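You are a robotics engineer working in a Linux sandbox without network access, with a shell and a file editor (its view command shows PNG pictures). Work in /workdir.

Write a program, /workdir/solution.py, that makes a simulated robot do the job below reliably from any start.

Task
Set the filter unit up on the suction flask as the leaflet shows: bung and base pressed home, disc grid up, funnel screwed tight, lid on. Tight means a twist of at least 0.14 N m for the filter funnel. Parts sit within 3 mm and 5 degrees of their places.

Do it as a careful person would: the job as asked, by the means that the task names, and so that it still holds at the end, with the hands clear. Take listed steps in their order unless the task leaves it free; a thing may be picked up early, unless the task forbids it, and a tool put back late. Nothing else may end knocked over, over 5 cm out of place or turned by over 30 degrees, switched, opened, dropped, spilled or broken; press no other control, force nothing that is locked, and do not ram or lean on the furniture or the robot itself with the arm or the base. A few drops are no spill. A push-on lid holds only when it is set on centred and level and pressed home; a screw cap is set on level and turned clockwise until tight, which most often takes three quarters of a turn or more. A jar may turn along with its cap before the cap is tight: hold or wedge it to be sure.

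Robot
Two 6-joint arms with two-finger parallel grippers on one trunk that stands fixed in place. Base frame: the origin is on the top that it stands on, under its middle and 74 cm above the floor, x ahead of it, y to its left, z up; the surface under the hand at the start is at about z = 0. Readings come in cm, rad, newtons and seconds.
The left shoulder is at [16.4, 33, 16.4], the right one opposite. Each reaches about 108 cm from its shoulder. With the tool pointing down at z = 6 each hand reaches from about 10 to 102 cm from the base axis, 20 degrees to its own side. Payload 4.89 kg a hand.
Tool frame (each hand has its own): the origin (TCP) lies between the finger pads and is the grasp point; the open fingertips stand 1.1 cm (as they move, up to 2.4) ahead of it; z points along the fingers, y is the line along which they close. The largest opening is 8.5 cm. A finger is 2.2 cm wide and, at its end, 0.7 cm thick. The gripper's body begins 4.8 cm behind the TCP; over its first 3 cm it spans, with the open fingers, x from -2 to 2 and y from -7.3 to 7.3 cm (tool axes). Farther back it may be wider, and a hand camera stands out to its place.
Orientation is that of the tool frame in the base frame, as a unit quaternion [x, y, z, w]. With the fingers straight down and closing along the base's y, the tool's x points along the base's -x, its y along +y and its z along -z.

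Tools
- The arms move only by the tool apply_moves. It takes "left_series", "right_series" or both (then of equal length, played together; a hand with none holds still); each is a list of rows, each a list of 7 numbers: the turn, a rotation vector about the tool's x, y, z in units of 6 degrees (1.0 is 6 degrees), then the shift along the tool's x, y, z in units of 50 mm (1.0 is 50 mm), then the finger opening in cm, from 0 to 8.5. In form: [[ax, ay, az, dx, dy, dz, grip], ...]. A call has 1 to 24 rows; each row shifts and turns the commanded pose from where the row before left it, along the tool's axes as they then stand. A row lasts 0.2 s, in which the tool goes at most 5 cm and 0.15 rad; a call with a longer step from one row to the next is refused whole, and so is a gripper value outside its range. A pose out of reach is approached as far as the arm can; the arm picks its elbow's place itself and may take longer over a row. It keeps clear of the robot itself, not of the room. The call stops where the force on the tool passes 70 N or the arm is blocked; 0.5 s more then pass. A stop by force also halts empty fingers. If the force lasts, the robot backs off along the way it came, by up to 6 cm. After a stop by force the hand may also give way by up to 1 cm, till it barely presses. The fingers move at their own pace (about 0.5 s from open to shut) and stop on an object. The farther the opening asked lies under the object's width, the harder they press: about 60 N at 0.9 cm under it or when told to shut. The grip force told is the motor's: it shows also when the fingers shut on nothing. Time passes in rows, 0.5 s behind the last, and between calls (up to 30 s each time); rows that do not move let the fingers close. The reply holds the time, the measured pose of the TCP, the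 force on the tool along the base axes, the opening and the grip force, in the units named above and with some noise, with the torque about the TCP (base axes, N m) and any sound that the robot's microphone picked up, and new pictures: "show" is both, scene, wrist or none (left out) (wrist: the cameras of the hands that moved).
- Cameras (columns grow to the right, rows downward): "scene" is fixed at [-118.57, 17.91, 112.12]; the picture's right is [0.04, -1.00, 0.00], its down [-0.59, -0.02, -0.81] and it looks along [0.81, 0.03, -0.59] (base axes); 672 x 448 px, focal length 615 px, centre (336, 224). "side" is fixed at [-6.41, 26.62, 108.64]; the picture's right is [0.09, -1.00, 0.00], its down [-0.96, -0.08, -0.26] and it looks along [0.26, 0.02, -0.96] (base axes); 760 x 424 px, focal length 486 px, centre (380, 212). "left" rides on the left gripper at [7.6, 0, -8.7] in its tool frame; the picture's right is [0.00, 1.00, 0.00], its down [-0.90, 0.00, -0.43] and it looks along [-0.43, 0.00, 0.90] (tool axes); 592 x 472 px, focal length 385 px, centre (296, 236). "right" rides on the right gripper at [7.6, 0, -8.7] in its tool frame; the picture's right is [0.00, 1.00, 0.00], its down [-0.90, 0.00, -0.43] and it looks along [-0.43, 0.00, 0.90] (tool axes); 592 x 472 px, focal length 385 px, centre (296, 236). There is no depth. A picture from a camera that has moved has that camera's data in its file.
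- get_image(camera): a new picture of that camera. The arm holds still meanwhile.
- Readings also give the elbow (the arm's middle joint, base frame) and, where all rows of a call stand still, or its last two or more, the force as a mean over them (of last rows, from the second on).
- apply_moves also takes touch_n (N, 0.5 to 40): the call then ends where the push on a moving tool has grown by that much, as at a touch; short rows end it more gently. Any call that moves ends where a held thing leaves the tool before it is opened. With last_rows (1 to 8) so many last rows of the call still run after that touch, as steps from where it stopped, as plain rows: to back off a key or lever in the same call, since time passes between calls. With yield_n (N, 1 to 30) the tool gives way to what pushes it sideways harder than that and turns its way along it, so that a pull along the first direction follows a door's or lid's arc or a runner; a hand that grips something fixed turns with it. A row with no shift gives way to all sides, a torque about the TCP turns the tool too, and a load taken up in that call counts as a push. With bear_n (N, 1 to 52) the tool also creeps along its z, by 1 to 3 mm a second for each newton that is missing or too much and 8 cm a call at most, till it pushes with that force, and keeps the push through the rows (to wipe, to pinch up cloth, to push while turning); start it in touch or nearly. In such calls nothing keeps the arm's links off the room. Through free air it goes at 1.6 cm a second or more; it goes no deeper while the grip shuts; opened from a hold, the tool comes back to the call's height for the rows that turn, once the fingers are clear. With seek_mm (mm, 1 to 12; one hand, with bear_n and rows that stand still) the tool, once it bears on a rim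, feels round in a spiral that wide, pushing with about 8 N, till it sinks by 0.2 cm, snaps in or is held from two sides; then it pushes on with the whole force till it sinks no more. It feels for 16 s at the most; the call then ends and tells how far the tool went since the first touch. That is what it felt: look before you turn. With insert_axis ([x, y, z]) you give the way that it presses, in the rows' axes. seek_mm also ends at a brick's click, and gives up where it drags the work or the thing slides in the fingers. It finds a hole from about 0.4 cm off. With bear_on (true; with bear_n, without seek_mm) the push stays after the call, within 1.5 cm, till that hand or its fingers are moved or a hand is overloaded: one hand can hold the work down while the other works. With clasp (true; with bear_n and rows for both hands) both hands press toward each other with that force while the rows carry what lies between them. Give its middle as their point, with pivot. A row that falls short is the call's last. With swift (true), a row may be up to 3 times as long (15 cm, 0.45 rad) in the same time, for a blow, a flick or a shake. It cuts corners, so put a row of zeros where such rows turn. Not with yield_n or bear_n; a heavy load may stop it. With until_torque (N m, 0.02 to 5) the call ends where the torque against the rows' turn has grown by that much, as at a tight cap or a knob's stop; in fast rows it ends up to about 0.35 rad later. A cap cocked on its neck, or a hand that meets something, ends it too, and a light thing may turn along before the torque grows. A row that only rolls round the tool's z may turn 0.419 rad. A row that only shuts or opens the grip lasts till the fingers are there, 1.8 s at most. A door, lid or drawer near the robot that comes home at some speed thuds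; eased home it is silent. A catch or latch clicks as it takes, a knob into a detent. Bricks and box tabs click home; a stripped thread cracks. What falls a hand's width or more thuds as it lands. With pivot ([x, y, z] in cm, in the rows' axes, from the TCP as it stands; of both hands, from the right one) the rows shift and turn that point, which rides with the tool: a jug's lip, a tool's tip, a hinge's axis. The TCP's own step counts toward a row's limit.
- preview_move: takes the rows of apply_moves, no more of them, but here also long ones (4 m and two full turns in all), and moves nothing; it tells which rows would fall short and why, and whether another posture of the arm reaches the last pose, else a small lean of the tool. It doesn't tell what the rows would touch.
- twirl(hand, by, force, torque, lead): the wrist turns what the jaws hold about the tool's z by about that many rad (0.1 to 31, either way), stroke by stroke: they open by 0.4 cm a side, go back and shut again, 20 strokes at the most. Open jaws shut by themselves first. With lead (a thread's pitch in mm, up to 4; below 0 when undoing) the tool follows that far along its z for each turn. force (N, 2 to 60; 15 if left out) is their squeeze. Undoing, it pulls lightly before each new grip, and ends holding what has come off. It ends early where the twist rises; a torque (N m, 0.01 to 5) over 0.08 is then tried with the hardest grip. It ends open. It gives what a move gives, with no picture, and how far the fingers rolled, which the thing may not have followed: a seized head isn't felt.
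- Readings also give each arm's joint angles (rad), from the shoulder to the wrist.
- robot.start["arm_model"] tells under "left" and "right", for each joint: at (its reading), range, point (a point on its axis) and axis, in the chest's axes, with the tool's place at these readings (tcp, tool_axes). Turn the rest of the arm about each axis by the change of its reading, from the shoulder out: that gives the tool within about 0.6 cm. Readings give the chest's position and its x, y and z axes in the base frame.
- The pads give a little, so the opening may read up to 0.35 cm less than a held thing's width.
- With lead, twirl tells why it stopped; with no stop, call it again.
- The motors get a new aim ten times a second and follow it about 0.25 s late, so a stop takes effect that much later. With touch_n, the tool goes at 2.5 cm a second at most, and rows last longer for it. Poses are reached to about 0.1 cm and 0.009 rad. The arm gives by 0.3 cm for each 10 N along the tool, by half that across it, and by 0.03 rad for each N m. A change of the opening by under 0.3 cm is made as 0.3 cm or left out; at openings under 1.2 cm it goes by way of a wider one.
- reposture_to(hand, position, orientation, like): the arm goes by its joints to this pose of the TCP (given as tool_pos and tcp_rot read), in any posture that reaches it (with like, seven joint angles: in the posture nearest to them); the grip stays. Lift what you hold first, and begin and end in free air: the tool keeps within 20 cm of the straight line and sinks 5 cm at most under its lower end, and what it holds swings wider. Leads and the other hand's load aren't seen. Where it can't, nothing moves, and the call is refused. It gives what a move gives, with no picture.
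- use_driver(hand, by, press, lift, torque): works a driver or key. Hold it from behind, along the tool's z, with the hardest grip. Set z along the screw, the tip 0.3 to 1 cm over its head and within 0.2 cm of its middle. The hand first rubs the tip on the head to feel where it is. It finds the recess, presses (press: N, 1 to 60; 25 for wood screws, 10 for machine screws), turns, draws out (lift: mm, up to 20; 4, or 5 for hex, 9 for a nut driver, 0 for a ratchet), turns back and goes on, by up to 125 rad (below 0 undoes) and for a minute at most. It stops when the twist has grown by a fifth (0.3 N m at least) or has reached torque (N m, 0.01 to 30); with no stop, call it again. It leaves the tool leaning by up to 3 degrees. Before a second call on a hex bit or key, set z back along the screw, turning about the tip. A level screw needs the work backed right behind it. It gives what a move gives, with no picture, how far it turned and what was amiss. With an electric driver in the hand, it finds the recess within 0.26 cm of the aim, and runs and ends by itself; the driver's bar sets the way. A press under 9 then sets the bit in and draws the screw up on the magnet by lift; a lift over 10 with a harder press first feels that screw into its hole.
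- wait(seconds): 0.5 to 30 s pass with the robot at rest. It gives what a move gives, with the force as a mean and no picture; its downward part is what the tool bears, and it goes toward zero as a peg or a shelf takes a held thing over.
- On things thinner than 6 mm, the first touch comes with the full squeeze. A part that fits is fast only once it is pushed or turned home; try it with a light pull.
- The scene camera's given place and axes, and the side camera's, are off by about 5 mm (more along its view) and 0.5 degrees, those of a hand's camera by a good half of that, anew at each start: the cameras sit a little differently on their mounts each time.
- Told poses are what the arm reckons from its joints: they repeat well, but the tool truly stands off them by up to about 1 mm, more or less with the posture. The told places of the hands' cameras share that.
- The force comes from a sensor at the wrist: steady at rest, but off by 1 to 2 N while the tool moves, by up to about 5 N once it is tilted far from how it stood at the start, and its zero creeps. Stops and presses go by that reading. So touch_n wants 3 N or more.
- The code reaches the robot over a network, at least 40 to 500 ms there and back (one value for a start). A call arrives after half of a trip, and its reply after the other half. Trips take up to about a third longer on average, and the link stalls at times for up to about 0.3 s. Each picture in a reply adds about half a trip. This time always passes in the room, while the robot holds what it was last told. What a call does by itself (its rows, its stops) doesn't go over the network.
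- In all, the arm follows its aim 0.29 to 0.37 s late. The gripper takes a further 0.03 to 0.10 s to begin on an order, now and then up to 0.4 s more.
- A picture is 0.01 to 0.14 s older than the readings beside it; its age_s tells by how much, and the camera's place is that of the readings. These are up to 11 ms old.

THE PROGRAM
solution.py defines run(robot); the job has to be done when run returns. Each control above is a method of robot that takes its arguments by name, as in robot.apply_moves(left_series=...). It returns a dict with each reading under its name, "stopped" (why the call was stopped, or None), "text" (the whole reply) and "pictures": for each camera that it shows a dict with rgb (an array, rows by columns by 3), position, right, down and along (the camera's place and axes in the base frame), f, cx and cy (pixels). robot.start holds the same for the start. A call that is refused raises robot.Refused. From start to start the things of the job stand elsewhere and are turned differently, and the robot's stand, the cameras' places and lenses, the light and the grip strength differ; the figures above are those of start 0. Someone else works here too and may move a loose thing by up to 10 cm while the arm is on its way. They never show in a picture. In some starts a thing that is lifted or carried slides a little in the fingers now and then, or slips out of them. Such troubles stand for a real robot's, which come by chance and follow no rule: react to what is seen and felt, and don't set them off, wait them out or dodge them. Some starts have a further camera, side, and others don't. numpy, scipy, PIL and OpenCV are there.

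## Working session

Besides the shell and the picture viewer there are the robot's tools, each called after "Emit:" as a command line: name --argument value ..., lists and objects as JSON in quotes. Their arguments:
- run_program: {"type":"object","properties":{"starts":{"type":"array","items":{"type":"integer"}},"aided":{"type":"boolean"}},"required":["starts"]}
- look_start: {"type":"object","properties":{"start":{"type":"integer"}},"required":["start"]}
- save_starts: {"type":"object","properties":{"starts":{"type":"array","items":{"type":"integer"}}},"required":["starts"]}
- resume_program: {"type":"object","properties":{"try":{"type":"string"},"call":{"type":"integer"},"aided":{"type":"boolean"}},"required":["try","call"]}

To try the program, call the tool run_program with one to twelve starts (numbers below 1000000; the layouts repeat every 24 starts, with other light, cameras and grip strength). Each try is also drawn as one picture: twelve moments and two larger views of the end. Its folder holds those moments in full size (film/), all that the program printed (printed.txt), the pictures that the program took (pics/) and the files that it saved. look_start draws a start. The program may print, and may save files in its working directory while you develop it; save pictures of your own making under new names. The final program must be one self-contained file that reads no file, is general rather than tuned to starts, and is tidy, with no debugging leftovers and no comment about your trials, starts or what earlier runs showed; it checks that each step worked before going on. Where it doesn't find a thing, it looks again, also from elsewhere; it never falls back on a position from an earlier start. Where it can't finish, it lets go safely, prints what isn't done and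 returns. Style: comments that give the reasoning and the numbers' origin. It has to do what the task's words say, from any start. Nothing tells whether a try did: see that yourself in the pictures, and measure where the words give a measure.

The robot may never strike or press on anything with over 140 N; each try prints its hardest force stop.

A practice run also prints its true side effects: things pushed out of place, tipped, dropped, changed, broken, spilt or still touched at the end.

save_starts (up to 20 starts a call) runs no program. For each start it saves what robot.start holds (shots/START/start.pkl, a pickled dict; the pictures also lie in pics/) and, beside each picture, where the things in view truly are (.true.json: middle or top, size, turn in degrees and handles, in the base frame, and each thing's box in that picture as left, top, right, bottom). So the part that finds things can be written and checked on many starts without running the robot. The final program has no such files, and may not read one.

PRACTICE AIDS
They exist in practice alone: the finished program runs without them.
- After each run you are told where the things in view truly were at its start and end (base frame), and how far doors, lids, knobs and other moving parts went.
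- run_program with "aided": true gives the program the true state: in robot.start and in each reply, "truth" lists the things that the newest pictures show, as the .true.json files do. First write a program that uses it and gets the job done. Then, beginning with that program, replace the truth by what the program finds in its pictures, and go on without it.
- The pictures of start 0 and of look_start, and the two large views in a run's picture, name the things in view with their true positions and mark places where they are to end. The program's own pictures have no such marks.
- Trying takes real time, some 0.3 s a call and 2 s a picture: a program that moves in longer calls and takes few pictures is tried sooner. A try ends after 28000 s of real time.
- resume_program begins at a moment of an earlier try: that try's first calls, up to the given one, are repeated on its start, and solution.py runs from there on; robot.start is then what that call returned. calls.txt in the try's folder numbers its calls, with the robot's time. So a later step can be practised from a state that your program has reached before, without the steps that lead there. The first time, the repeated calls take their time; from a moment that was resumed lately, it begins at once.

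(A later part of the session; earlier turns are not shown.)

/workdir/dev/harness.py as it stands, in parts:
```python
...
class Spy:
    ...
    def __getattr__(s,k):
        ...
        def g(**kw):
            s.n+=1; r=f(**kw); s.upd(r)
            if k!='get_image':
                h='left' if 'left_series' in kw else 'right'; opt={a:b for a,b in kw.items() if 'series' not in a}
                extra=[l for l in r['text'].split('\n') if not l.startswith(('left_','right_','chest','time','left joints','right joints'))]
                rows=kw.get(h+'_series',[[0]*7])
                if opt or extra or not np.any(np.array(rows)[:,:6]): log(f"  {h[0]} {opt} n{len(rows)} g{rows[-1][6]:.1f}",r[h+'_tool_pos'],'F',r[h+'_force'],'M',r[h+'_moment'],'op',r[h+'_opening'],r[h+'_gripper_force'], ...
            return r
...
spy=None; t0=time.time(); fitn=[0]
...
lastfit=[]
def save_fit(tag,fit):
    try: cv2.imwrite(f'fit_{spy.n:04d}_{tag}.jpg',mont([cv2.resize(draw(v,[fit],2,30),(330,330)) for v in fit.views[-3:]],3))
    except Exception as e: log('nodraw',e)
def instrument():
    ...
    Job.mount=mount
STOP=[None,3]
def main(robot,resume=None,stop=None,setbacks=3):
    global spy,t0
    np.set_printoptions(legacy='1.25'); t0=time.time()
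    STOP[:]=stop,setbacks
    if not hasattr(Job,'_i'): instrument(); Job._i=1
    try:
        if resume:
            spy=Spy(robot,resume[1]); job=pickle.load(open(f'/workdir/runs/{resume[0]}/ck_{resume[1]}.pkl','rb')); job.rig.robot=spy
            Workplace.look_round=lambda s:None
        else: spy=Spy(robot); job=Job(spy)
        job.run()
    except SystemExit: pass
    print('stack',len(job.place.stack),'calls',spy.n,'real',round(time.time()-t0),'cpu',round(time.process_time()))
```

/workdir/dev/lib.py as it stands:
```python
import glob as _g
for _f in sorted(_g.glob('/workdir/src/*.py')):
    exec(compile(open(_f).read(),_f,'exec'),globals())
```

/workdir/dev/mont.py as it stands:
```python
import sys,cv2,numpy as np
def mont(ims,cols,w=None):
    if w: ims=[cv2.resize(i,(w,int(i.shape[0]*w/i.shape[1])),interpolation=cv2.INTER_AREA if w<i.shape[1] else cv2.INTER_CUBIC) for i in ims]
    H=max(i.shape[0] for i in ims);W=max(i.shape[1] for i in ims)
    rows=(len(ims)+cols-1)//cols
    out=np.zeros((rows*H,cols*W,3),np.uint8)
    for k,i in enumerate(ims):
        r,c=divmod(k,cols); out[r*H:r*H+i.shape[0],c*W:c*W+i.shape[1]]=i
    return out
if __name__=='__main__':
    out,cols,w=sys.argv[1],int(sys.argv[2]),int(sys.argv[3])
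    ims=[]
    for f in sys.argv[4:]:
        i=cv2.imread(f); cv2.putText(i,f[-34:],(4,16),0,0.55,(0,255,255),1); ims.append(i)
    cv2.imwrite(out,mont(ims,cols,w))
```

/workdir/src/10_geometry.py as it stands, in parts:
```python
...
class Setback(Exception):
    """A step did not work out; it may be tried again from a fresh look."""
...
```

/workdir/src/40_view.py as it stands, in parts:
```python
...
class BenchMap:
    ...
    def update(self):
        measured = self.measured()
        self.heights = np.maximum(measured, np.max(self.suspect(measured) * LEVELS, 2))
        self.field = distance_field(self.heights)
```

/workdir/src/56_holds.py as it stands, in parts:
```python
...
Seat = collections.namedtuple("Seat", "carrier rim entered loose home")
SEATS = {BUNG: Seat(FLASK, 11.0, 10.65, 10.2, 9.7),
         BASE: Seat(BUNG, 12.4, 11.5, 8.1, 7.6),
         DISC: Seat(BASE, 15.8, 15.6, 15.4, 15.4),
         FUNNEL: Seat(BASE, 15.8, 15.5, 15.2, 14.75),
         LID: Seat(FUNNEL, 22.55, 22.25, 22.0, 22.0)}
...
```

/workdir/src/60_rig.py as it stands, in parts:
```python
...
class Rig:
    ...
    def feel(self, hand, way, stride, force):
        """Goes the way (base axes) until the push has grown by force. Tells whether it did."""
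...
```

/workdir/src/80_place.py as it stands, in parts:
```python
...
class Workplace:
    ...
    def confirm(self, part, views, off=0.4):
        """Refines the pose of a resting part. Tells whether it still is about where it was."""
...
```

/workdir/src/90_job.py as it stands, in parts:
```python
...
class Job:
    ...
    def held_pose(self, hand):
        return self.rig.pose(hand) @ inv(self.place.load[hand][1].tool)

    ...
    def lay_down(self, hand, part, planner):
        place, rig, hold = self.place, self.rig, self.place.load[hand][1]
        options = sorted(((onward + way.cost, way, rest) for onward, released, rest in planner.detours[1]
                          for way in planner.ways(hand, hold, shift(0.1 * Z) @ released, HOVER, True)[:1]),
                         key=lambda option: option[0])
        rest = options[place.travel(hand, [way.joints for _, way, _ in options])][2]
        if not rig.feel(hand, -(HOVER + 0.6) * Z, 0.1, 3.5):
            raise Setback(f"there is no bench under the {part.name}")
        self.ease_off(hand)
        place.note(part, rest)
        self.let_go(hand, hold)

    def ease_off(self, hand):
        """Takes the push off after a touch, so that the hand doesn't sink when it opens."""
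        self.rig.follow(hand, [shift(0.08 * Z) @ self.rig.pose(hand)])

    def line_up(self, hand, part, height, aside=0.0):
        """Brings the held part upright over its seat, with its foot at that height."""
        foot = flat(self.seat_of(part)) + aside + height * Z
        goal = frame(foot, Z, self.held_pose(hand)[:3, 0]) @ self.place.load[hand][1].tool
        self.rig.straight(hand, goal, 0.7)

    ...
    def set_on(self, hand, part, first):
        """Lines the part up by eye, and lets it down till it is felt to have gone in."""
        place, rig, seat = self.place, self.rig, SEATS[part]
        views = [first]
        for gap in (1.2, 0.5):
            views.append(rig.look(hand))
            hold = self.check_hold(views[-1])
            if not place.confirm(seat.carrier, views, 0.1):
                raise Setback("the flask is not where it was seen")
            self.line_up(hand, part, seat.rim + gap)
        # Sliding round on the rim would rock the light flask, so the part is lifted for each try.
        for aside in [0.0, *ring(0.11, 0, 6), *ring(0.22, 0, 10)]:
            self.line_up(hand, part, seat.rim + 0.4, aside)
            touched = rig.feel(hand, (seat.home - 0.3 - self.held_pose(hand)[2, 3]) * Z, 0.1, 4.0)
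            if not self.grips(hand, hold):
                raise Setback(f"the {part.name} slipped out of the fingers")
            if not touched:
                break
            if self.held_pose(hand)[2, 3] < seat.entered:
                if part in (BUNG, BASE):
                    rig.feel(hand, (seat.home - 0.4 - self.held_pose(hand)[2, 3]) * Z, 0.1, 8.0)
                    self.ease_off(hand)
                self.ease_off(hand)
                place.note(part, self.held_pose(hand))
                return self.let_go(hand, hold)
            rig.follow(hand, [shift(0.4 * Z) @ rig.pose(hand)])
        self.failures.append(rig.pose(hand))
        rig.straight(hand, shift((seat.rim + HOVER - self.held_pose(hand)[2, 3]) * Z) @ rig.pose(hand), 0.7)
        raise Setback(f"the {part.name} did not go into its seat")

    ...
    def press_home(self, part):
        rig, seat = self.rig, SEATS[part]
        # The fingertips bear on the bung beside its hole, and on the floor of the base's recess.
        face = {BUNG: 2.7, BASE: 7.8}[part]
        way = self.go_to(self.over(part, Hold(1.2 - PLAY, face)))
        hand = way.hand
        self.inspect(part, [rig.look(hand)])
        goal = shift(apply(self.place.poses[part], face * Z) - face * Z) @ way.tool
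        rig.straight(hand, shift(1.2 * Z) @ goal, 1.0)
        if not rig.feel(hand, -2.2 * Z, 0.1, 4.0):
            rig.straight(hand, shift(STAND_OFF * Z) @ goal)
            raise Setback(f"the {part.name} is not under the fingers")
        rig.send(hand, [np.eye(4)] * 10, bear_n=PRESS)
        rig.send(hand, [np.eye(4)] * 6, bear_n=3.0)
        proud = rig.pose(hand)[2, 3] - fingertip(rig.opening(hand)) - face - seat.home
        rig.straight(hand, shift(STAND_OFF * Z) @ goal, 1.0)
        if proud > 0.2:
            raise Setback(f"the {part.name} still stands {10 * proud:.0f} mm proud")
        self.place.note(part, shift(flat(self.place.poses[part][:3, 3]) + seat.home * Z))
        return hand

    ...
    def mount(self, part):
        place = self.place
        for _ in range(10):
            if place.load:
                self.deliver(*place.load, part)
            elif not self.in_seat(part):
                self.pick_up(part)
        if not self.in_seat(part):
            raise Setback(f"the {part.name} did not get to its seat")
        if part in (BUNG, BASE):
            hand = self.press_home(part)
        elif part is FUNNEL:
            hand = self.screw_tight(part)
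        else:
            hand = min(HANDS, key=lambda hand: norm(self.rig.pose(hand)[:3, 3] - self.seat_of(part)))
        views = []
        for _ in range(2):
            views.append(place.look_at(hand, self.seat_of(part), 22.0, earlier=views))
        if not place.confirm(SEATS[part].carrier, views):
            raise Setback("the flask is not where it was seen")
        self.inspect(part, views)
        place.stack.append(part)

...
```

```bash
cd /workdir/runs/023_start4; cut -c1-230 log.txt; python3 /workdir/dev/mont.py /workdir/v/a.png 2 700 $(ls fit_*.jpg | tail -14)
```

```text
[49 61s]   sightings [(0.59, 69, 62, 0), (0.19, 56, 76, 0), (0.02, 62, 45, 0)]
[49 62s] spot flask True 6 [69.83 62.69  5.5 ] tilt 0.0 z 0.00 TRUE [69.6, 62.3, 5.5] y-127.0 t0 z0.0
[91 129s]   sightings [(0.5, 69, 62, 0), (0.19, 56, 76, 0), (0.15, 46, 71, 0)]
[91 130s] spot flask True 12 [69.97 62.7   5.5 ] tilt 0.0 z 0.00 TRUE [69.6, 62.3, 5.5] y-127.0 t0 z0.0
[91 132s]   sightings [(0.86, 63, 44, 0), (0.28, -19, -12, 63), (0.21, 86, 73, 65)]
[91 133s] spot bung True 12 [63.89 44.56  1.32] tilt 0.0 z -0.03 TRUE [63.7, 44.4, 1.4] y-69.0 t0 z0.0
[91 139s]   sightings [(0.64, 55, 17, 90), (0.33, 40, 40, 68), (0.19, 90, 75, 90)]
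[91 140s] spot base True 12 [55.75 17.7   2.66] tilt 90.2 z 2.67 TRUE [55.4, 17.6, 2.8] y-116.0 t90 z0.0
[91 142s]   sightings [(0.92, 52, 51, 0), (0.43, 10, -28, 90), (0.39, 54, 75, 180)]
[91 143s] spot disc True 12 [52.26 51.82  0.45] tilt 0.0 z 0.00 TRUE [52.0, 51.8, 0.5] y40.0 t0 z0.0
[91 146s]   sightings [(0.58, 38, 38, 90), (0.2, 44, 70, 91), (0.19, 57, 20, 0)]
[91 147s] spot funnel True 12 [38.03 38.78  2.82] tilt 90.0 z 2.82 TRUE [37.8, 38.8, 2.8] y-20.0 t91 z-0.1
[91 152s]   sightings [(0.8, 66, 28, 0), (0.57, 10, -29, 0), (0.46, 52, 52, 141)]
[91 152s] spot lid True 12 [66.02 28.47  1.24] tilt 0.0 z -0.06 TRUE [65.7, 28.3, 1.3] y-75.0 t0 z0.0
[91 153s] CHECKPOINT
[91 153s] pick_up bung
[91 153s] park right
[95 171s] confirm bung True 1 m0.96 s0.96 n72 [63.84 44.59  1.31] tilt 0.0 z -0.04 TRUE [63.7, 44.4, 1.4] y-69.0 t0 z0.0
[96 172s]   l {} n2 g6.0 [64.09, 44.38, 18.25] F [-0.8, -0.1, 0.0] M [0.04, -0.1, -0.04] op 6.05 0.1 
[98 173s] confirm bung True 2 m0.95 s0.95 n174 [63.8  44.57  1.3 ] tilt 0.0 z -0.05 TRUE [63.7, 44.4, 1.4] y-69.0 t0 z0.0
[98 174s] grip way(left -0 c2.3) bung
[100 177s]   l {'touch_n': 6.0} n21 g6.0 [63.82, 44.59, 3.32] F [-0.4, 0.3, 0.4] M [-0.04, -0.06, -0.03] op 6.05 0.1 
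[101 178s]   l {} n2 g3.5 [63.82, 44.59, 3.37] F [-0.1, 0.6, 0.6] M [-0.08, -0.04, -0.02] op 3.85 18.7 
[102 180s] deliver left bung
[103 181s] hold bung ['0.52', '0.47'] 102 [-0.14 -0.02 -0.06 -0.04  0.39  0.  ] [63.79 44.48  4.23] tilt 0.6 z 2.88 TRUE [63.7, 44.4, 4.3] y-69.0 t0 z3.0
[105 185s] confirm flask True 1 m0.69 s0.69 n176 [69.74 62.7   5.5 ] tilt 0.0 z 0.00 TRUE [69.6, 62.3, 5.5] y-127.0 t0 z0.0
[106 187s] set_on left bung
[107 187s] hold bung ['0.45', '0.48'] 103 [-0.01 -0.01  0.01 -0.04  0.08  0.01] [70.07 62.65 15.3 ] tilt 0.3 z 13.95 TRUE [70.1, 62.6, 15.4] y-24.0 t1 z14.0
[107 188s] confirm flask True 2 m0.34 s0.58 n291 [69.74 62.55  5.52] tilt 0.0 z 0.02 TRUE [69.6, 62.3, 5.5] y-127.0 t0 z0.0
[109 191s] hold bung ['0.76', '0.76'] 119 [-0.02  0.02  0.    0.1  -0.25 -0.02] [69.85 62.57 13.56] tilt 0.3 z 12.21 TRUE [69.8, 62.5, 13.7] y-24.0 t1 z12.3
[109 191s] confirm flask True 3 m0.26 s0.58 n461 [69.74 62.52  5.53] tilt 0.0 z 0.03 TRUE [69.6, 62.3, 5.5] y-127.0 t0 z0.0
[112 199s]   l {'touch_n': 4.0} n20 g3.5 [69.76, 62.76, 13.19] F [-0.1, -0.1, 0.7] M [0.0, 0.01, 0.0] op 4.16 35.1 ['stopped in row 19 (left hand): the force on the tool changed by as much as was asked; the commanded pose now l']
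[113 201s]   l {'touch_n': 8.0} n5 g3.5 [69.76, 62.76, 13.19] F [-0.1, -0.1, 1.4] M [0.04, 0.02, 0.0] op 4.16 34.4 ['stopped in row 5 (left hand): the force on the tool changed by as much as was asked; the commanded pose now li']
[115 204s] let_go left
[116 206s]   l {} n2 g6.0 [69.75, 62.75, 13.33] F [-0.4, 0.0, 0.1] M [0.01, -0.09, -0.04] op 6.05 0.0 
[117 207s] press_home bung
[117 207s] park right
[118 208s]   l {} n2 g1.2 [69.7, 62.72, 19.29] F [-0.4, 0.0, 0.1] M [-0.01, -0.04, -0.04] op 1.17 0.2 
[120 210s] inspect bung 1 s0.95 n92 [69.82 62.62 11.09] tilt 0.1 z 9.74 TRUE [69.8, 62.5, 11.2] y-24.0 t0 z9.8
[122 214s]   l {'touch_n': 4.0} n23 g1.2 [69.86, 62.71, 14.94] F [-0.2, 0.2, 0.8] M [-0.03, -0.03, -0.03] op 1.17 0.0 ['stopped in row 15 (left hand): the force on the tool changed by as much as was asked; the commanded pose now l
[123 218s]   l {'bear_n': 50.0} n10 g1.2 [69.9, 62.67, 14.8] F [-11.1, -5.0, 50.8] M [-0.37, 0.5, -0.04] op 1.28 5.7 ['heard: snap']
[124 221s]   l {'bear_n': 3.0} n6 g1.2 [69.85, 62.68, 14.82] F [-0.4, -0.1, 0.6] M [-0.02, -0.03, -0.04] op 1.17 0.0 ['stopped in row 6 (left hand): the held thing left the tool; the commanded pose is now the measured one']
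[129 226s] confirm flask True 2 m0.57 s0.77 n215 [69.84 62.57  5.53] tilt 0.0 z 0.03 TRUE [69.7, 62.3, 5.5] y-127.0 t0 z0.0
[129 226s] inspect bung 2 s0.94 n183 [69.8  62.65 11.03] tilt 0.2 z 9.68 TRUE [69.8, 62.5, 11.1] y-24.0 t0 z9.7
[129 226s] CHECKPOINT
[129 226s] pick_up base
[129 226s] park right
[131 231s] confirm base True 1 m0.70 s0.70 n147 [55.44 17.52  2.66] tilt 90.3 z 2.68 TRUE [55.4, 17.6, 2.8] y-116.0 t90 z0.0
[132 232s]   l {} n2 g7.3 [62.6, 31.97, 10.9] F [-0.7, 2.0, -1.6] M [-0.34, 0.07, 0.19] op 7.33 0.1 
[134 234s] confirm base True 2 m0.65 s0.65 n361 [55.44 17.55  2.66] tilt 90.6 z 2.70 TRUE [55.4, 17.6, 2.8] y-116.0 t90 z0.0
[134 234s] grip way(left 30 c1.2) base
[136 238s]   l {'touch_n': 6.0} n21 g7.3 [56.71, 20.11, 2.95] F [-0.6, 2.3, -2.0] M [-0.39, 0.08, 0.17] op 7.33 0.1 
[137 239s]   l {} n2 g4.8 [56.72, 20.13, 2.97] F [-0.5, 2.4, -1.3] M [-0.37, 0.06, 0.17] op 5.57 42.6 
[138 241s] deliver left base
[139 242s] hold base ['0.50', '0.52'] 275 [-0.01  0.   -0.08  0.32 -0.48 -0.18] [55.52 17.49  5.67] tilt 90.1 z 5.68 TRUE [55.5, 17.5, 5.8] y132.0 t90 z3.0
[142 248s] confirm bung True 1 m0.83 s0.96 n68 [69.87 62.63 11.01] tilt 0.2 z 9.66 TRUE [69.8, 62.5, 11.1] y-24.0 t0 z9.7
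[143 250s] set_on left base
[144 251s] hold base ['0.55', '0.56'] 275 [-0.03 -0.02 -0.02 -0.27 -0.2   0.15] [69.8  62.56 19.48] tilt 0.2 z 15.38 TRUE [69.8, 62.2, 19.6] y-97.0 t0 z15.4
[144 251s] confirm bung True 2 m0.88 s0.88 n194 [69.82 62.63 10.99] tilt 0.2 z 9.64 TRUE [69.8, 62.5, 11.1] y-24.0 t0 z9.7
[146 254s] hold base ['0.51', '0.49'] 270 [-0.02 -0.01  0.02 -0.05 -0.09  0.03] [69.96 62.62 17.67] tilt 0.2 z 13.57 TRUE [69.9, 62.3, 17.8] y-97.0 t0 z13.6
[146 254s] confirm bung True 3 m0.92 s0.92 n299 [69.82 62.66 10.97] tilt 0.2 z 9.62 TRUE [69.8, 62.5, 11.1] y-24.0 t0 z9.7
[149 260s]   l {'touch_n': 4.0} n24 g4.8 [69.83, 62.35, 19.16] F [-1.4, -0.5, 0.8] M [0.23, -0.11, -0.13] op 5.52 41.1 ['stopped in row 9 (left hand): the force on the tool changed by as much as was asked; the commanded pose now l
[152 264s]   l {'touch_n': 4.0} n24 g4.8 [69.88, 62.35, 19.2] F [-1.5, -0.9, 1.0] M [0.16, -0.12, -0.12] op 5.52 40.8 ['stopped in row 8 (left hand): the force on the tool changed by as much as was asked; the commanded pose now li
[155 269s]   l {'touch_n': 4.0} n24 g4.8 [69.87, 62.43, 19.11] F [-2.0, -0.8, 0.5] M [0.17, -0.18, -0.18] op 5.52 40.6 ['stopped in row 9 (left hand): the force on the tool changed by as much as was asked; the commanded pose now l
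[158 274s]   l {'touch_n': 4.0} n24 g4.8 [69.74, 62.47, 19.01] F [-1.1, -0.9, -0.2] M [0.24, -0.1, -0.11] op 5.52 41.1 ['stopped in row 11 (left hand): the force on the tool changed by as much as was asked; the commanded pose now 
[161 280s]   l {'touch_n': 4.0} n24 g4.8 [69.69, 62.39, 19.12] F [-0.9, 0.0, 0.3] M [0.15, -0.11, -0.13] op 5.52 40.9 ['stopped in row 10 (left hand): the force on the tool changed by as much as was asked; the commanded pose now l
[164 284s]   l {'touch_n': 4.0} n24 g4.8 [69.78, 62.09, 19.28] F [-1.0, -1.2, 1.1] M [0.13, -0.08, -0.1] op 5.52 40.3 ['stopped in row 7 (left hand): the force on the tool changed by as much as was asked; the commanded pose now li
[167 288s]   l {'touch_n': 4.0} n24 g4.8 [69.82, 62.21, 19.27] F [-1.1, -0.7, 0.7] M [0.11, -0.12, -0.12] op 5.52 40.8 ['stopped in row 8 (left hand): the force on the tool changed by as much as was asked; the commanded pose now l
[170 292s]   l {'touch_n': 4.0} n24 g4.8 [70.02, 62.28, 19.28] F [-0.8, -1.2, 0.5] M [0.21, -0.1, -0.12] op 5.52 41.0 ['stopped in row 8 (left hand): the force on the tool changed by as much as was asked; the commanded pose now li
[173 296s]   l {'touch_n': 4.0} n24 g4.8 [70.0, 62.4, 19.18] F [-1.7, -1.0, 0.5] M [0.16, -0.13, -0.13] op 5.52 40.8 ['stopped in row 9 (left hand): the force on the tool changed by as much as was asked; the commanded pose now li'
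[176 300s]   l {'touch_n': 4.0} n24 g4.8 [69.94, 62.51, 19.15] F [-1.6, -1.4, 0.4] M [0.21, -0.12, -0.13] op 5.52 40.5 ['stopped in row 9 (left hand): the force on the tool changed by as much as was asked; the commanded pose now l
[179 308s]   l {'touch_n': 4.0} n24 g4.8 [69.71, 62.55, 17.25] F [-1.6, -1.7, 0.0] M [0.16, -0.16, -0.12] op 5.52 40.6 
[180 313s]   l {'touch_n': 4.0} n24 g4.8 [69.71, 62.56, 14.79] F [-1.2, -1.3, -0.4] M [0.16, -0.15, -0.13] op 5.52 40.8 
[181 315s]   l {'touch_n': 4.0} n7 g4.8 [69.74, 62.55, 14.61] F [-1.0, -1.3, 1.0] M [0.13, -0.08, -0.11] op 5.52 40.5 ['stopped in row 6 (left hand): the force on the tool changed by as much as was asked; the commanded pose now li
[182 318s]   l {'touch_n': 8.0} n5 g4.8 [69.72, 62.53, 14.61] F [-0.7, -1.2, 1.5] M [0.11, -0.07, -0.1] op 5.52 40.5 ['stopped in row 5 (left hand): the force on the tool changed by as much as was asked; the commanded pose now li'
[184 320s] let_go left
[185 321s]   l {} n2 g7.3 [69.72, 62.54, 14.71] F [-1.3, -1.1, 0.0] M [0.15, -0.14, -0.15] op 7.37 0.1 
[186 322s] press_home base
[186 322s] park right
[187 323s]   l {} n2 g1.2 [69.65, 59.59, 19.96] F [-1.2, -0.9, 0.0] M [0.12, -0.12, -0.14] op 1.23 0.0 
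[189 325s] inspect base 1 s0.86 n147 [69.85 62.66 11.78] tilt 1.0 z 7.68 TRUE [69.8, 62.5, 11.8] y-98.0 t0 z7.7
[191 329s]   l {'touch_n': 4.0} n23 g1.2 [69.79, 62.63, 17.95] F [-0.4, -0.1, 1.1] M [0.02, -0.08, -0.01] op 1.23 0.1 ['stopped in row 16 (left hand): the force on the tool changed by as much as was asked; the commanded pose now l
[192 332s]   l {'bear_n': 50.0} n10 g1.2 [69.87, 62.64, 17.79] F [-6.9, -4.5, 49.3] M [-0.18, 0.48, -0.02] op 1.28 2.8 ['heard: snap']
[193 334s]   l {'bear_n': 3.0} n6 g1.2 [69.83, 62.63, 17.83] F [0.8, 0.0, 2.1] M [0.03, -0.15, -0.03] op 1.21 0.7 
[199 340s] confirm bung False 2 m0.00 s0.34 n9 [70.04 62.43 10.97] tilt 0.2 z 9.62 TRUE [69.8, 62.5, 11.1] y-24.0 t0 z9.7
[199 340s] SETBACK Setback('the flask is not where it was seen')
[199 340s] recover
[199 340s] CHECKPOINT
[199 340s] press_home base
[199 340s] park right
[200 341s]   l {} n2 g1.2 [67.7, 68.98, 23.02] F [-0.6, 0.4, -0.3] M [-0.05, -0.11, -0.01] op 1.21 0.2 
[202 342s] inspect base 1 s0.93 n147 [69.87 62.64 11.72] tilt 0.6 z 7.62 TRUE [69.8, 62.5, 11.7] y-98.0 t0 z7.6
[204 346s]   l {'touch_n': 4.0} n23 g1.2 [69.87, 62.55, 17.81] F [-0.4, -0.2, 0.6] M [0.04, -0.06, -0.03] op 1.21 0.0 ['stopped in row 16 (left hand): the force on the tool changed by as much as was asked; the commanded pose now l
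[205 348s]   l {'bear_n': 50.0} n10 g1.2 [69.92, 62.54, 17.78] F [-10.6, -5.1, 50.2] M [-0.22, 0.41, -0.02] op 1.28 4.7 
[206 350s]   l {'bear_n': 3.0} n6 g1.2 [69.88, 62.56, 17.8] F [-0.8, -0.4, 2.7] M [0.01, -0.03, -0.04] op 1.21 0.2 
[211 356s] confirm bung False 2 m0.00 s0.34 n7 [69.88 62.62 10.97] tilt 0.2 z 9.62 TRUE [69.8, 62.5, 11.1] y-24.0 t0 z9.7
[211 356s] SETBACK Setback('the flask is not where it was seen')
Traceback (most recent call last):
  File "/workdir/dev/harness.py", line 77, in mount
    try: return m(s,part)
                ~^^^^^^^^
  File "/workdir/src/90_job.py", line 288, in mount
    raise Setback("the flask is not where it was seen")
lib.Setback: the flask is not where it was seen
```

View /workdir/v/a.png

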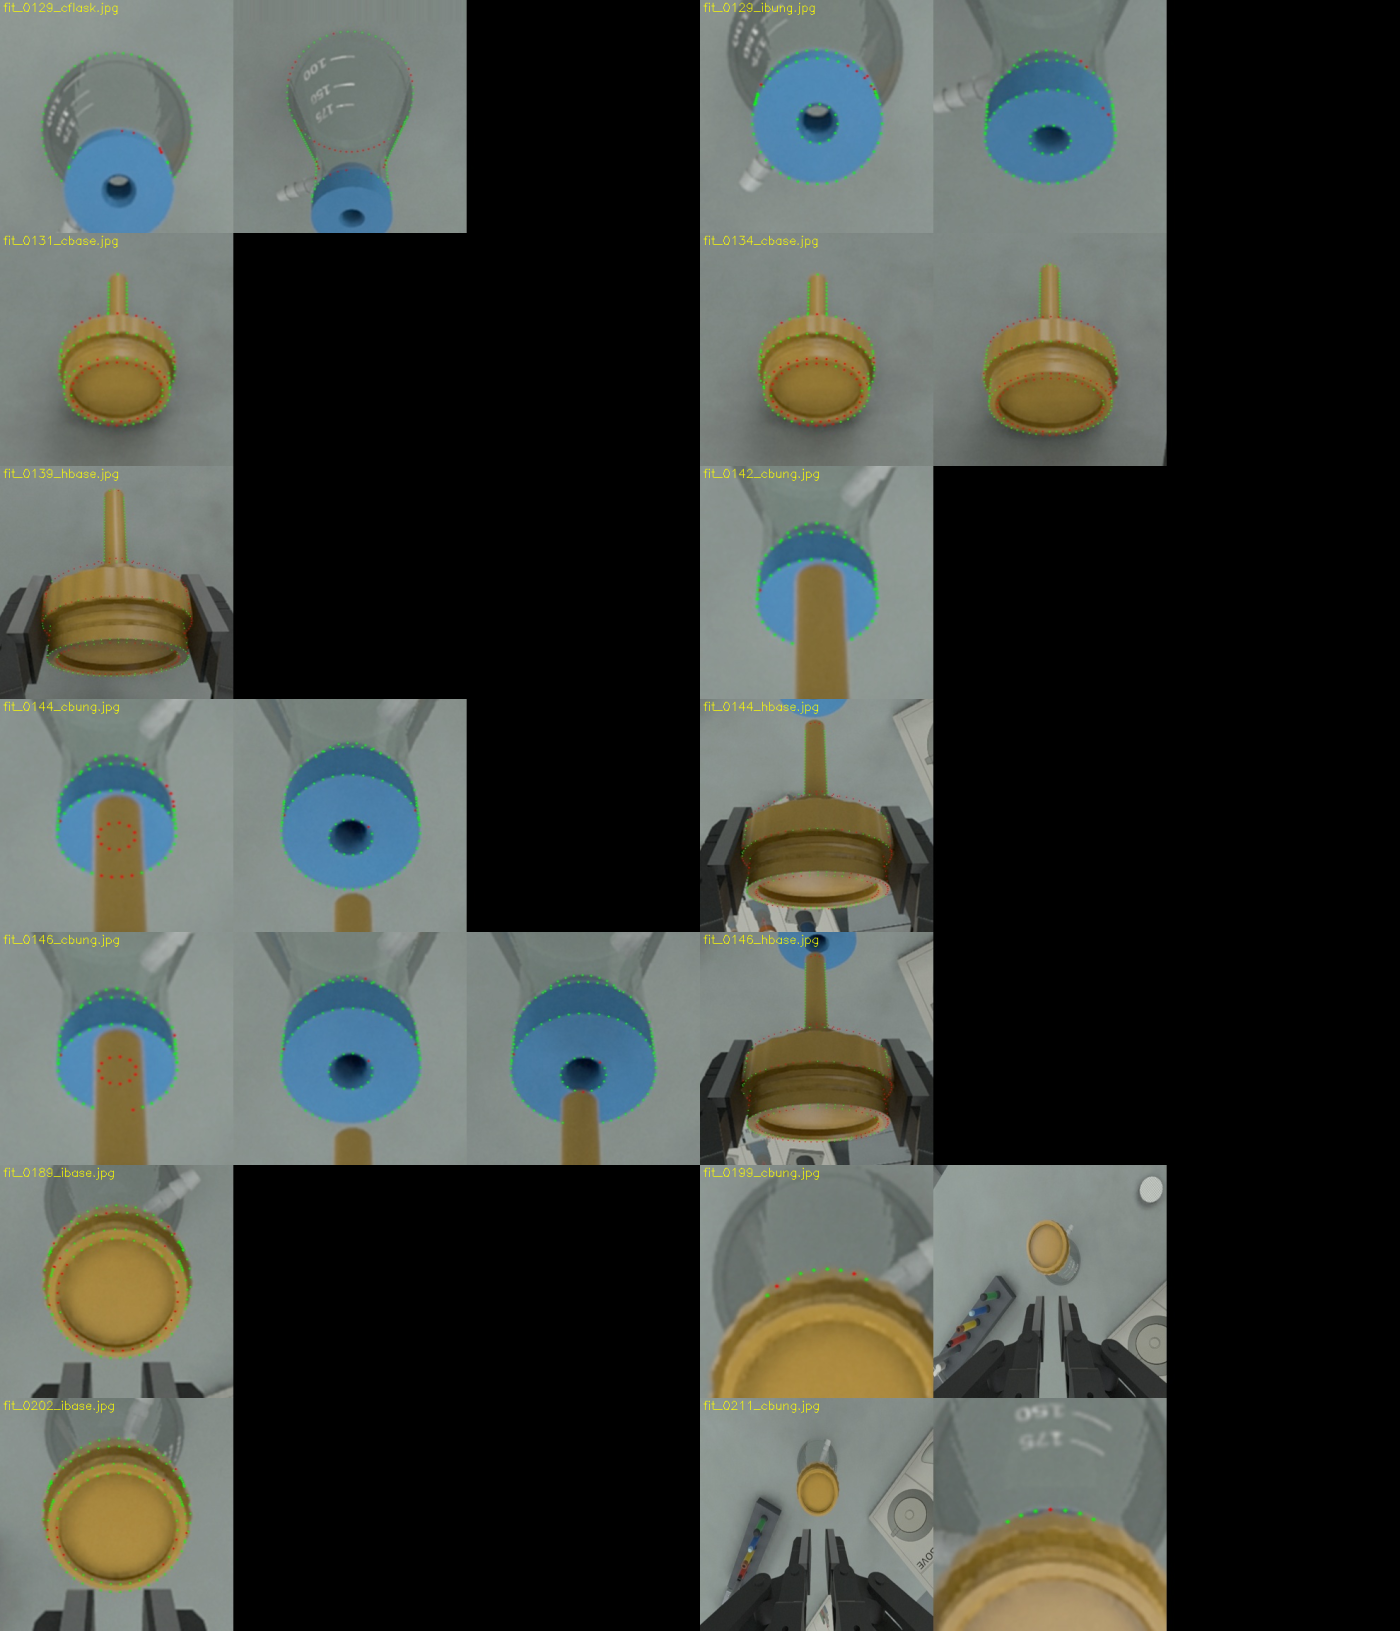

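```bash
cd /workdir; python3 - <<'E'
p='src/90_job.py'; s=open(p).read()
s=s.replace('''        if not place.confirm(SEATS[part].carrier, views):
            raise Setback("the flask is not where it was seen")
        self.inspect''','''        self.inspect''')
s=s.replace('''                if part in (BUNG, BASE):
                    rig.feel(hand, (seat.home - 0.4 - self.held_pose(hand)[2, 3]) * Z, 0.1, 8.0)
                    self.ease_off(hand)
                self.ease_off(hand)
''','').replace("        self.ease_off(hand)\n","")
a=s.index('    def ease_off'); b=s.index('    def line_up'); s=s[:a]+s[b:]
open(p,'w').write(s)
p='src/56_holds.py'; s=open(p).read()
s=s.replace("11.0, 10.65, 10.2, 9.7","11.0, 10.3, 9.8, 9.7").replace("12.4, 11.5, 8.1, 7.6","12.4, 9.0, 7.7, 7.6")
open(p,'w').write(s)
p='dev/harness.py'; s=open(p).read()
s=s.replace('''def save_fit(tag,fit):
''','''def save_fit(tag,fit):
    pickle.dump((fit.pose,fit.views),open(f'fit_{spy.n:04d}_{tag}.pkl','wb'))
''').replace("[e[:110] for e in extra]","[e.replace('the force on the tool changed by as much as was asked','TOUCH').split('; the commanded')[0].replace('stopped in row','st').replace(f' ({h} hand)','')[:130] for e in extra]")
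open(p,'w').write(s)
E
cat > solution.py <<'E'
import sys; sys.path.insert(0,'/workdir/dev')
import harness
def run(robot): harness.main(robot,resume=('023_start4',199),setbacks=1)
E
```

```text
(no output)
```

Emit:
resume_program --try "023_start4" --call 199 --aided true

```text
start 4: the program crashed; ended at 339 s after 0 calls; force stops 0; side effects: none; picture: runs/024_start4/film.png
truly, at the start (base frame, cm): suction flask middle [69.6, 62.3, 5.5], turned -127.0 degrees; filter disc middle [52.0, 51.8, 0.5], turned 40.0 degrees; funnel lid middle [65.7, 28.3, 1.3], turned -75.0 degrees; silicone bung middle [63.7, 44.4, 1.4], turned -69.0 degrees; filter base middle [55.4, 17.6, 2.8], turned -116.0 degrees; filter funnel middle [37.8, 38.8, 2.8], turned -20.0 degrees; filter leaflet middle [38.3, 69.3, 13.3], turned 41.0 degrees
truly, at the end (base frame, cm): suction flask middle [69.7, 62.3, 5.5], turned -127.0 degrees; filter disc middle [52.0, 51.8, 0.5], turned 40.0 degrees; funnel lid middle [65.7, 28.3, 1.3], turned -75.0 degrees; silicone bung middle [69.8, 62.5, 11.1], turned -24.0 degrees; filter base middle [69.8, 62.5, 11.7], turned -98.0 degrees; filter funnel middle [37.8, 38.8, 2.8], turned -20.0 degrees; green oxygen sensor middle [83.9, 68.3, 4.3], turned 45.0 degrees; blue acidity sensor middle [86.4, 70.9, 4.3], turned 45.0 degrees; yellow turbidity sensor middle [89.0, 73.4, 4.3], turned 45.0 degrees; red conductivity sensor middle [91.5, 75.9, 4.3], turned 45.0 degrees; sensor holder middle [90.5, 75.0, 2.5], turned 45.0 degrees; filter leaflet middle [38.3, 69.3, 13.3], turned 41.0 degrees; wiper shaft middle [94.0, 78.5, 5.5], turned 45.0 degrees; wiper brush middle [97.3, 81.8, 4.0], turned 45.0 degrees
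Traceback (most recent call last):
  File "solution.py", line 3, in run
    def run(robot): harness.main(robot,resume=('023_start4',199),setbacks=1)
                    ~~~~~~~~~~~~^^^^^^^^^^^^^^^^^^^^^^^^^^^^^^^^^^^^^^^^^^^^
  File "/workdir/dev/harness.py", line 95, in main
    job.run()
    ~~~~~~~^^
  File "/workdir/src/90_job.py", line 294, in run
    self.mount(part)
    ~~~~~~~~~~^^^^^^
  File "/workdir/dev/harness.py", line 78, in mount
    try: return m(s,part)
                ~^^^^^^^^
  File "/workdir/src/90_job.py", line 266, in mount
    self.pick_up(part)
    ~~~~~~~~~~~~^^^^^^
  File "/workdir/dev/harness.py", line 35, in g
    log(name,*[x for x in map(short,a) if x]); return f(self,*a,**k)
                                                      ~^^^^^^^^^^^^^
  File "/workdir/src/90_job.py", line 82, in pick_up
    way = self.approach(part)
  File "/workdir/src/90_job.py", line 35, in approach
    place.search(needed)
    ~~~~~~~~~~~~^^^^^^^^
  File "/workdir/dev/harness.py", line 35, in g
    log(name,*[x for x in map(short,a) if x]); return f(self,*a,**k)
                                                      ~^^^^^^^^^^^^^
  File "/workdir/src/80_place.py", line 163, in search
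    centre = self.last_seen[part]
             ~~~~~~~~~~~~~~^^^^^^
KeyError: <lib.Part object at 0x7f664939ce10>
```

```bash
cd /workdir; python3 - <<'E'
p='dev/harness.py'; s=open(p).read()
s=s.replace('''job.rig.robot=spy
''','''job.rig.robot=spy; relink(job)
''')
s=s.replace('''STOP=[None,3]
''','''STOP=[None,3]
def relink(job):
    N={p.name:p for p in PARTS}
    def fix(x):
        if isinstance(x,Part): return N[x.name]
        if type(x) is dict: return {fix(k):fix(v) for k,v in x.items()}
        if type(x) in(list,tuple,set): return type(x)(fix(v) for v in x)
        return x
    for o in job,job.place: o.__dict__.update(fix(o.__dict__))
''')
open(p,'w').write(s)
E
```

```text
(no output)
```

Emit:
resume_program --try "023_start4" --call 199 --aided true

```text
start 4: the program ran to its end; ended at 470 s after 78 calls; force stops 0; side effects: none; picture: runs/025_start4/film.png
truly, at the start (base frame, cm): suction flask middle [69.6, 62.3, 5.5], turned -127.0 degrees; filter disc middle [52.0, 51.8, 0.5], turned 40.0 degrees; funnel lid middle [65.7, 28.3, 1.3], turned -75.0 degrees; silicone bung middle [63.7, 44.4, 1.4], turned -69.0 degrees; filter base middle [55.4, 17.6, 2.8], turned -116.0 degrees; filter funnel middle [37.8, 38.8, 2.8], turned -20.0 degrees; filter leaflet middle [38.3, 69.3, 13.3], turned 41.0 degrees
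truly, at the end (base frame, cm): suction flask middle [69.6, 62.3, 5.5], turned -128.0 degrees; filter disc middle [69.8, 62.5, 15.9], turned 33.0 degrees; funnel lid middle [65.7, 28.3, 1.3], turned -75.0 degrees; silicone bung middle [69.8, 62.5, 11.1], turned -25.0 degrees; filter base middle [69.8, 62.5, 11.7], turned -100.0 degrees; filter funnel middle [69.8, 62.5, 18.8], turned -67.0 degrees; green oxygen sensor middle [83.9, 68.3, 4.3], turned 45.0 degrees; blue acidity sensor middle [86.4, 70.9, 4.3], turned 45.0 degrees; yellow turbidity sensor middle [89.0, 73.4, 4.3], turned 45.0 degrees; red conductivity sensor middle [91.5, 75.9, 4.3], turned 45.0 degrees; sensor holder middle [90.5, 75.0, 2.5], turned 45.0 degrees; wiper shaft middle [94.0, 78.5, 5.5], turned 45.0 degrees; filter leaflet middle [38.3, 69.3, 13.3], turned 41.0 degrees; wiper brush middle [97.3, 81.8, 4.0], turned 45.0 degrees
funnel: row 1 steps farther than a row can; nothing moved
too many Setback('the left arm has no free way')
stack 4 calls 277 real 130 cpu 12
```

```bash
cd /workdir/runs/025_start4; cat printed.txt; grep -v "^ \|^Trace\|park\|CHECK" log.txt | cut -c1-200 | tail -n +9; python3 /workdir/dev/mont.py /workdir/v/a.png 3 500 $(ls fit_*.jpg | tail -18)
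```

```text
funnel: row 1 steps farther than a row can; nothing moved
too many Setback('the left arm has no free way')
stack 4 calls 277 real 130 cpu 12
[213 22s] confirm disc True 1 m0.94 s0.94 n57 [52.01 51.87  0.45] tilt 0.0 z 0.00 TRUE [52.0, 51.8, 0.5] y40.0 t0 z0.0
[214 23s]   l {} n2 g5.9 [52.14, 51.82, 17.03] F [-0.4, -0.3, 0.2] M [0.06, -0.05, -0.03] op 5.96 0.0 
[216 24s] confirm disc True 2 m0.87 s0.87 n138 [52.01 51.86  0.45] tilt 0.0 z 0.00 TRUE [52.0, 51.8, 0.5] y40.0 t0 z0.0
[216 24s] grip way(left -0 c1.4) disc
[218 28s]   l {'touch_n': 6.0} n20 g5.9 [52.04, 51.87, 2.68] F [-0.4, -0.2, 0.1] M [0.01, -0.07, -0.02] op 5.96 0.2 
[219 30s]   l {} n2 g3.4 [52.04, 51.88, 2.7] F [-0.4, 0.0, 0.5] M [0.01, -0.07, -0.02] op 4.07 32.1 
[220 32s] deliver left disc
[221 33s] hold disc ['0.83', '0.81'] 88 [-0.   -0.    0.07 -0.01 -0.08  0.  ] [51.99 51.81  3.37] tilt 0.5 z 2.92 TRUE [52.0, 51.8, 3.4] y40.0 t0 z3.0
[224 38s] confirm base True 1 m0.93 s0.93 n123 [69.89 62.65 11.65] tilt 0.2 z 7.55 TRUE [69.8, 62.5, 11.7] y-98.0 t0 z7.6
[225 40s] set_on left disc
[226 41s] hold disc ['0.76', '0.75'] 88 [-0.02  0.    0.03 -0.03 -0.16 -0.  ] [69.87 62.59 19.18] tilt 0.2 z 18.73 TRUE [69.8, 62.5, 19.3] y41.0 t0 z18.8
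[226 41s] confirm base True 2 m0.85 s0.85 n225 [69.88 62.63 11.66] tilt 0.2 z 7.56 TRUE [69.8, 62.5, 11.7] y-98.0 t0 z7.6
[228 44s] hold disc ['0.78', '0.77'] 88 [-0.    0.    0.01 -0.03 -0.09 -0.  ] [69.88 62.5  17.47] tilt 0.2 z 17.02 TRUE [69.8, 62.4, 17.6] y41.0 t0 z17.1
[228 44s] confirm base True 3 m0.82 s0.83 n351 [69.87 62.63 11.67] tilt 0.2 z 7.57 TRUE [69.8, 62.5, 11.7] y-98.0 t0 z7.6
[231 50s]   l {'touch_n': 4.0} n11 g3.4 [69.79, 62.65, 18.11] F [-0.4, 0.1, 0.5] M [-0.03, -0.08, -0.02] op 4.07 32.0 ['st 11: TOUCH']
[231 50s] let_go left
[232 51s]   l {} n2 g5.9 [69.79, 62.65, 18.11] F [-0.3, 0.2, 0.1] M [-0.04, -0.06, -0.02] op 5.92 0.0 
[237 57s] inspect disc 2 s0.92 n112 [69.81 62.64 15.8 ] tilt 0.6 z 15.35 TRUE [69.8, 62.5, 15.9] y41.0 t0 z15.4
[237 57s] pick_up funnel
[239 62s] confirm funnel True 1 m0.59 s0.59 n207 [37.84 38.87  2.83] tilt 90.2 z 2.85 TRUE [37.8, 38.8, 2.8] y-20.0 t91 z-0.1
[240 63s]   l {} n2 g7.1 [51.54, 31.4, 11.78] F [-1.5, 0.4, -0.6] M [-0.07, 0.03, -0.09] op 7.13 0.1 
[242 65s] confirm funnel True 2 m0.59 s0.59 n496 [37.84 38.85  2.85] tilt 90.4 z 2.87 TRUE [37.8, 38.8, 2.8] y-20.0 t91 z-0.1
[242 65s] grip way(left 30 c1.1) funnel
[244 68s]   l {'touch_n': 6.0} n21 g7.1 [40.43, 37.87, 3.18] F [-1.0, 1.2, -0.8] M [-0.12, 0.09, 0.08] op 7.13 0.0 
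[245 69s]   l {} n2 g4.6 [40.36, 37.84, 3.21] F [-1.2, 1.5, -0.5] M [-0.14, 0.08, 0.08] op 5.43 48.5 
[246 71s] deliver left funnel
[247 72s] hold funnel ['0.55', '0.56'] 333 [-0.    0.    0.09 -0.26  0.45  0.15] [37.73 38.84  5.86] tilt 90.7 z 5.91 TRUE [37.7, 38.8, 5.9] y-13.0 t91 z2.9
[250 79s] confirm base True 1 m0.42 s0.42 n19 [70.1  62.77 11.67] tilt 0.2 z 7.57 TRUE [69.8, 62.5, 11.7] y-98.0 t0 z7.6
[251 80s] set_on left funnel
[252 82s] hold funnel ['0.53', '0.53'] 333 [ 0.02 -0.01 -0.05  0.08 -1.14 -0.04] [69.93 62.51 22.63] tilt 1.4 z 18.73 TRUE [69.9, 62.4, 22.7] y-94.0 t1 z18.7
[252 82s] confirm base True 2 m0.42 s0.42 n214 [69.93 62.72 11.66] tilt 0.2 z 7.56 TRUE [69.8, 62.5, 11.7] y-98.0 t0 z7.6
[254 85s] hold funnel ['0.52', '0.53'] 334 [ 0.02  0.02 -0.01  0.11 -0.08 -0.06] [70.05 62.56 20.94] tilt 0.3 z 17.04 TRUE [70.0, 62.5, 21.0] y-94.0 t1 z17.0
[254 86s] confirm base True 3 m0.57 s0.57 n261 [69.89 62.72 11.67] tilt 0.2 z 7.57 TRUE [69.8, 62.5, 11.7] y-98.0 t0 z7.6
[257 92s]   l {'touch_n': 4.0} n18 g4.6 [69.91, 62.35, 22.37] F [-1.9, -1.3, 0.5] M [0.16, -0.12, -0.16] op 5.43 48.0 ['st 8: TOUCH']
[260 96s]   l {'touch_n': 4.0} n19 g4.6 [70.02, 62.39, 22.52] F [-1.4, -1.0, 0.6] M [0.11, -0.1, -0.13] op 5.39 47.6 ['st 6: TOUCH']
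[263 102s]   l {'touch_n': 4.0} n18 g4.6 [69.88, 62.35, 21.92] F [-2.2, -1.6, 0.6] M [0.15, -0.2, -0.16] op 5.37 44.5 ['st 14: TOUCH']
[263 102s] let_go left
[264 102s]   l {} n2 g7.1 [69.99, 62.37, 21.91] F [-1.3, -1.1, 0.2] M [0.11, -0.15, -0.12] op 7.19 0.1 
[265 104s] screw_tight funnel
[266 105s]   l {} n2 g7.2 [69.95, 59.41, 27.14] F [-1.7, -1.4, 0.1] M [0.15, -0.17, -0.16] op 7.19 0.1 
[269 109s] inspect funnel 1 s0.62 n247 [69.9  62.63 19.11] tilt 0.7 z 15.21 TRUE [69.8, 62.4, 19.1] y-99.0 t0 z15.2
[269 109s] grip way(left -0 c0.8) funnel
[271 113s]   l {'touch_n': 6.0} n20 g7.2 [69.91, 62.57, 22.5] F [-0.6, -0.4, 0.3] M [0.05, -0.08, -0.01] op 7.19 0.0 
[272 114s]   l {} n2 g4.7 [69.94, 62.58, 22.58] F [-1.5, 0.7, 2.6] M [-0.01, -0.09, -0.05] op 5.39 43.0 
[273 123s]   l {'bear_n': 25.0, 'until_torque': 0.22} n22 g4.7 [69.92, 62.65, 22.11] F [-2.3, 2.9, 21.3] M [-0.08, -0.08, -0.01] op 5.39 32.2 
[274 126s]   l {'bear_n': 1.0} n6 g4.7 [69.97, 62.59, 22.11] F [0.0, 0.6, -0.2] M [-0.01, -0.16, -0.03] op 5.39 32.0 
[275 127s]   l {} n2 g7.2 [69.88, 62.57, 22.02] F [-0.7, 0.1, -0.1] M [0.0, -0.12, -0.05] op 7.24 0.1 
[276 127s] SETBACK Refused('row 1 steps farther than a row can; nothing moved')
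[276 127s] recover
[276 127s] screw_tight funnel
[277 128s]   l {} n2 g7.2 [69.88, 62.57, 22.02] F [-0.6, 0.2, 0.0] M [-0.01, -0.11, -0.05] op 7.24 0.0 
[277 130s] SETBACK Setback('the left arm has no free way')
lib.Setback: the left arm has no free way
```

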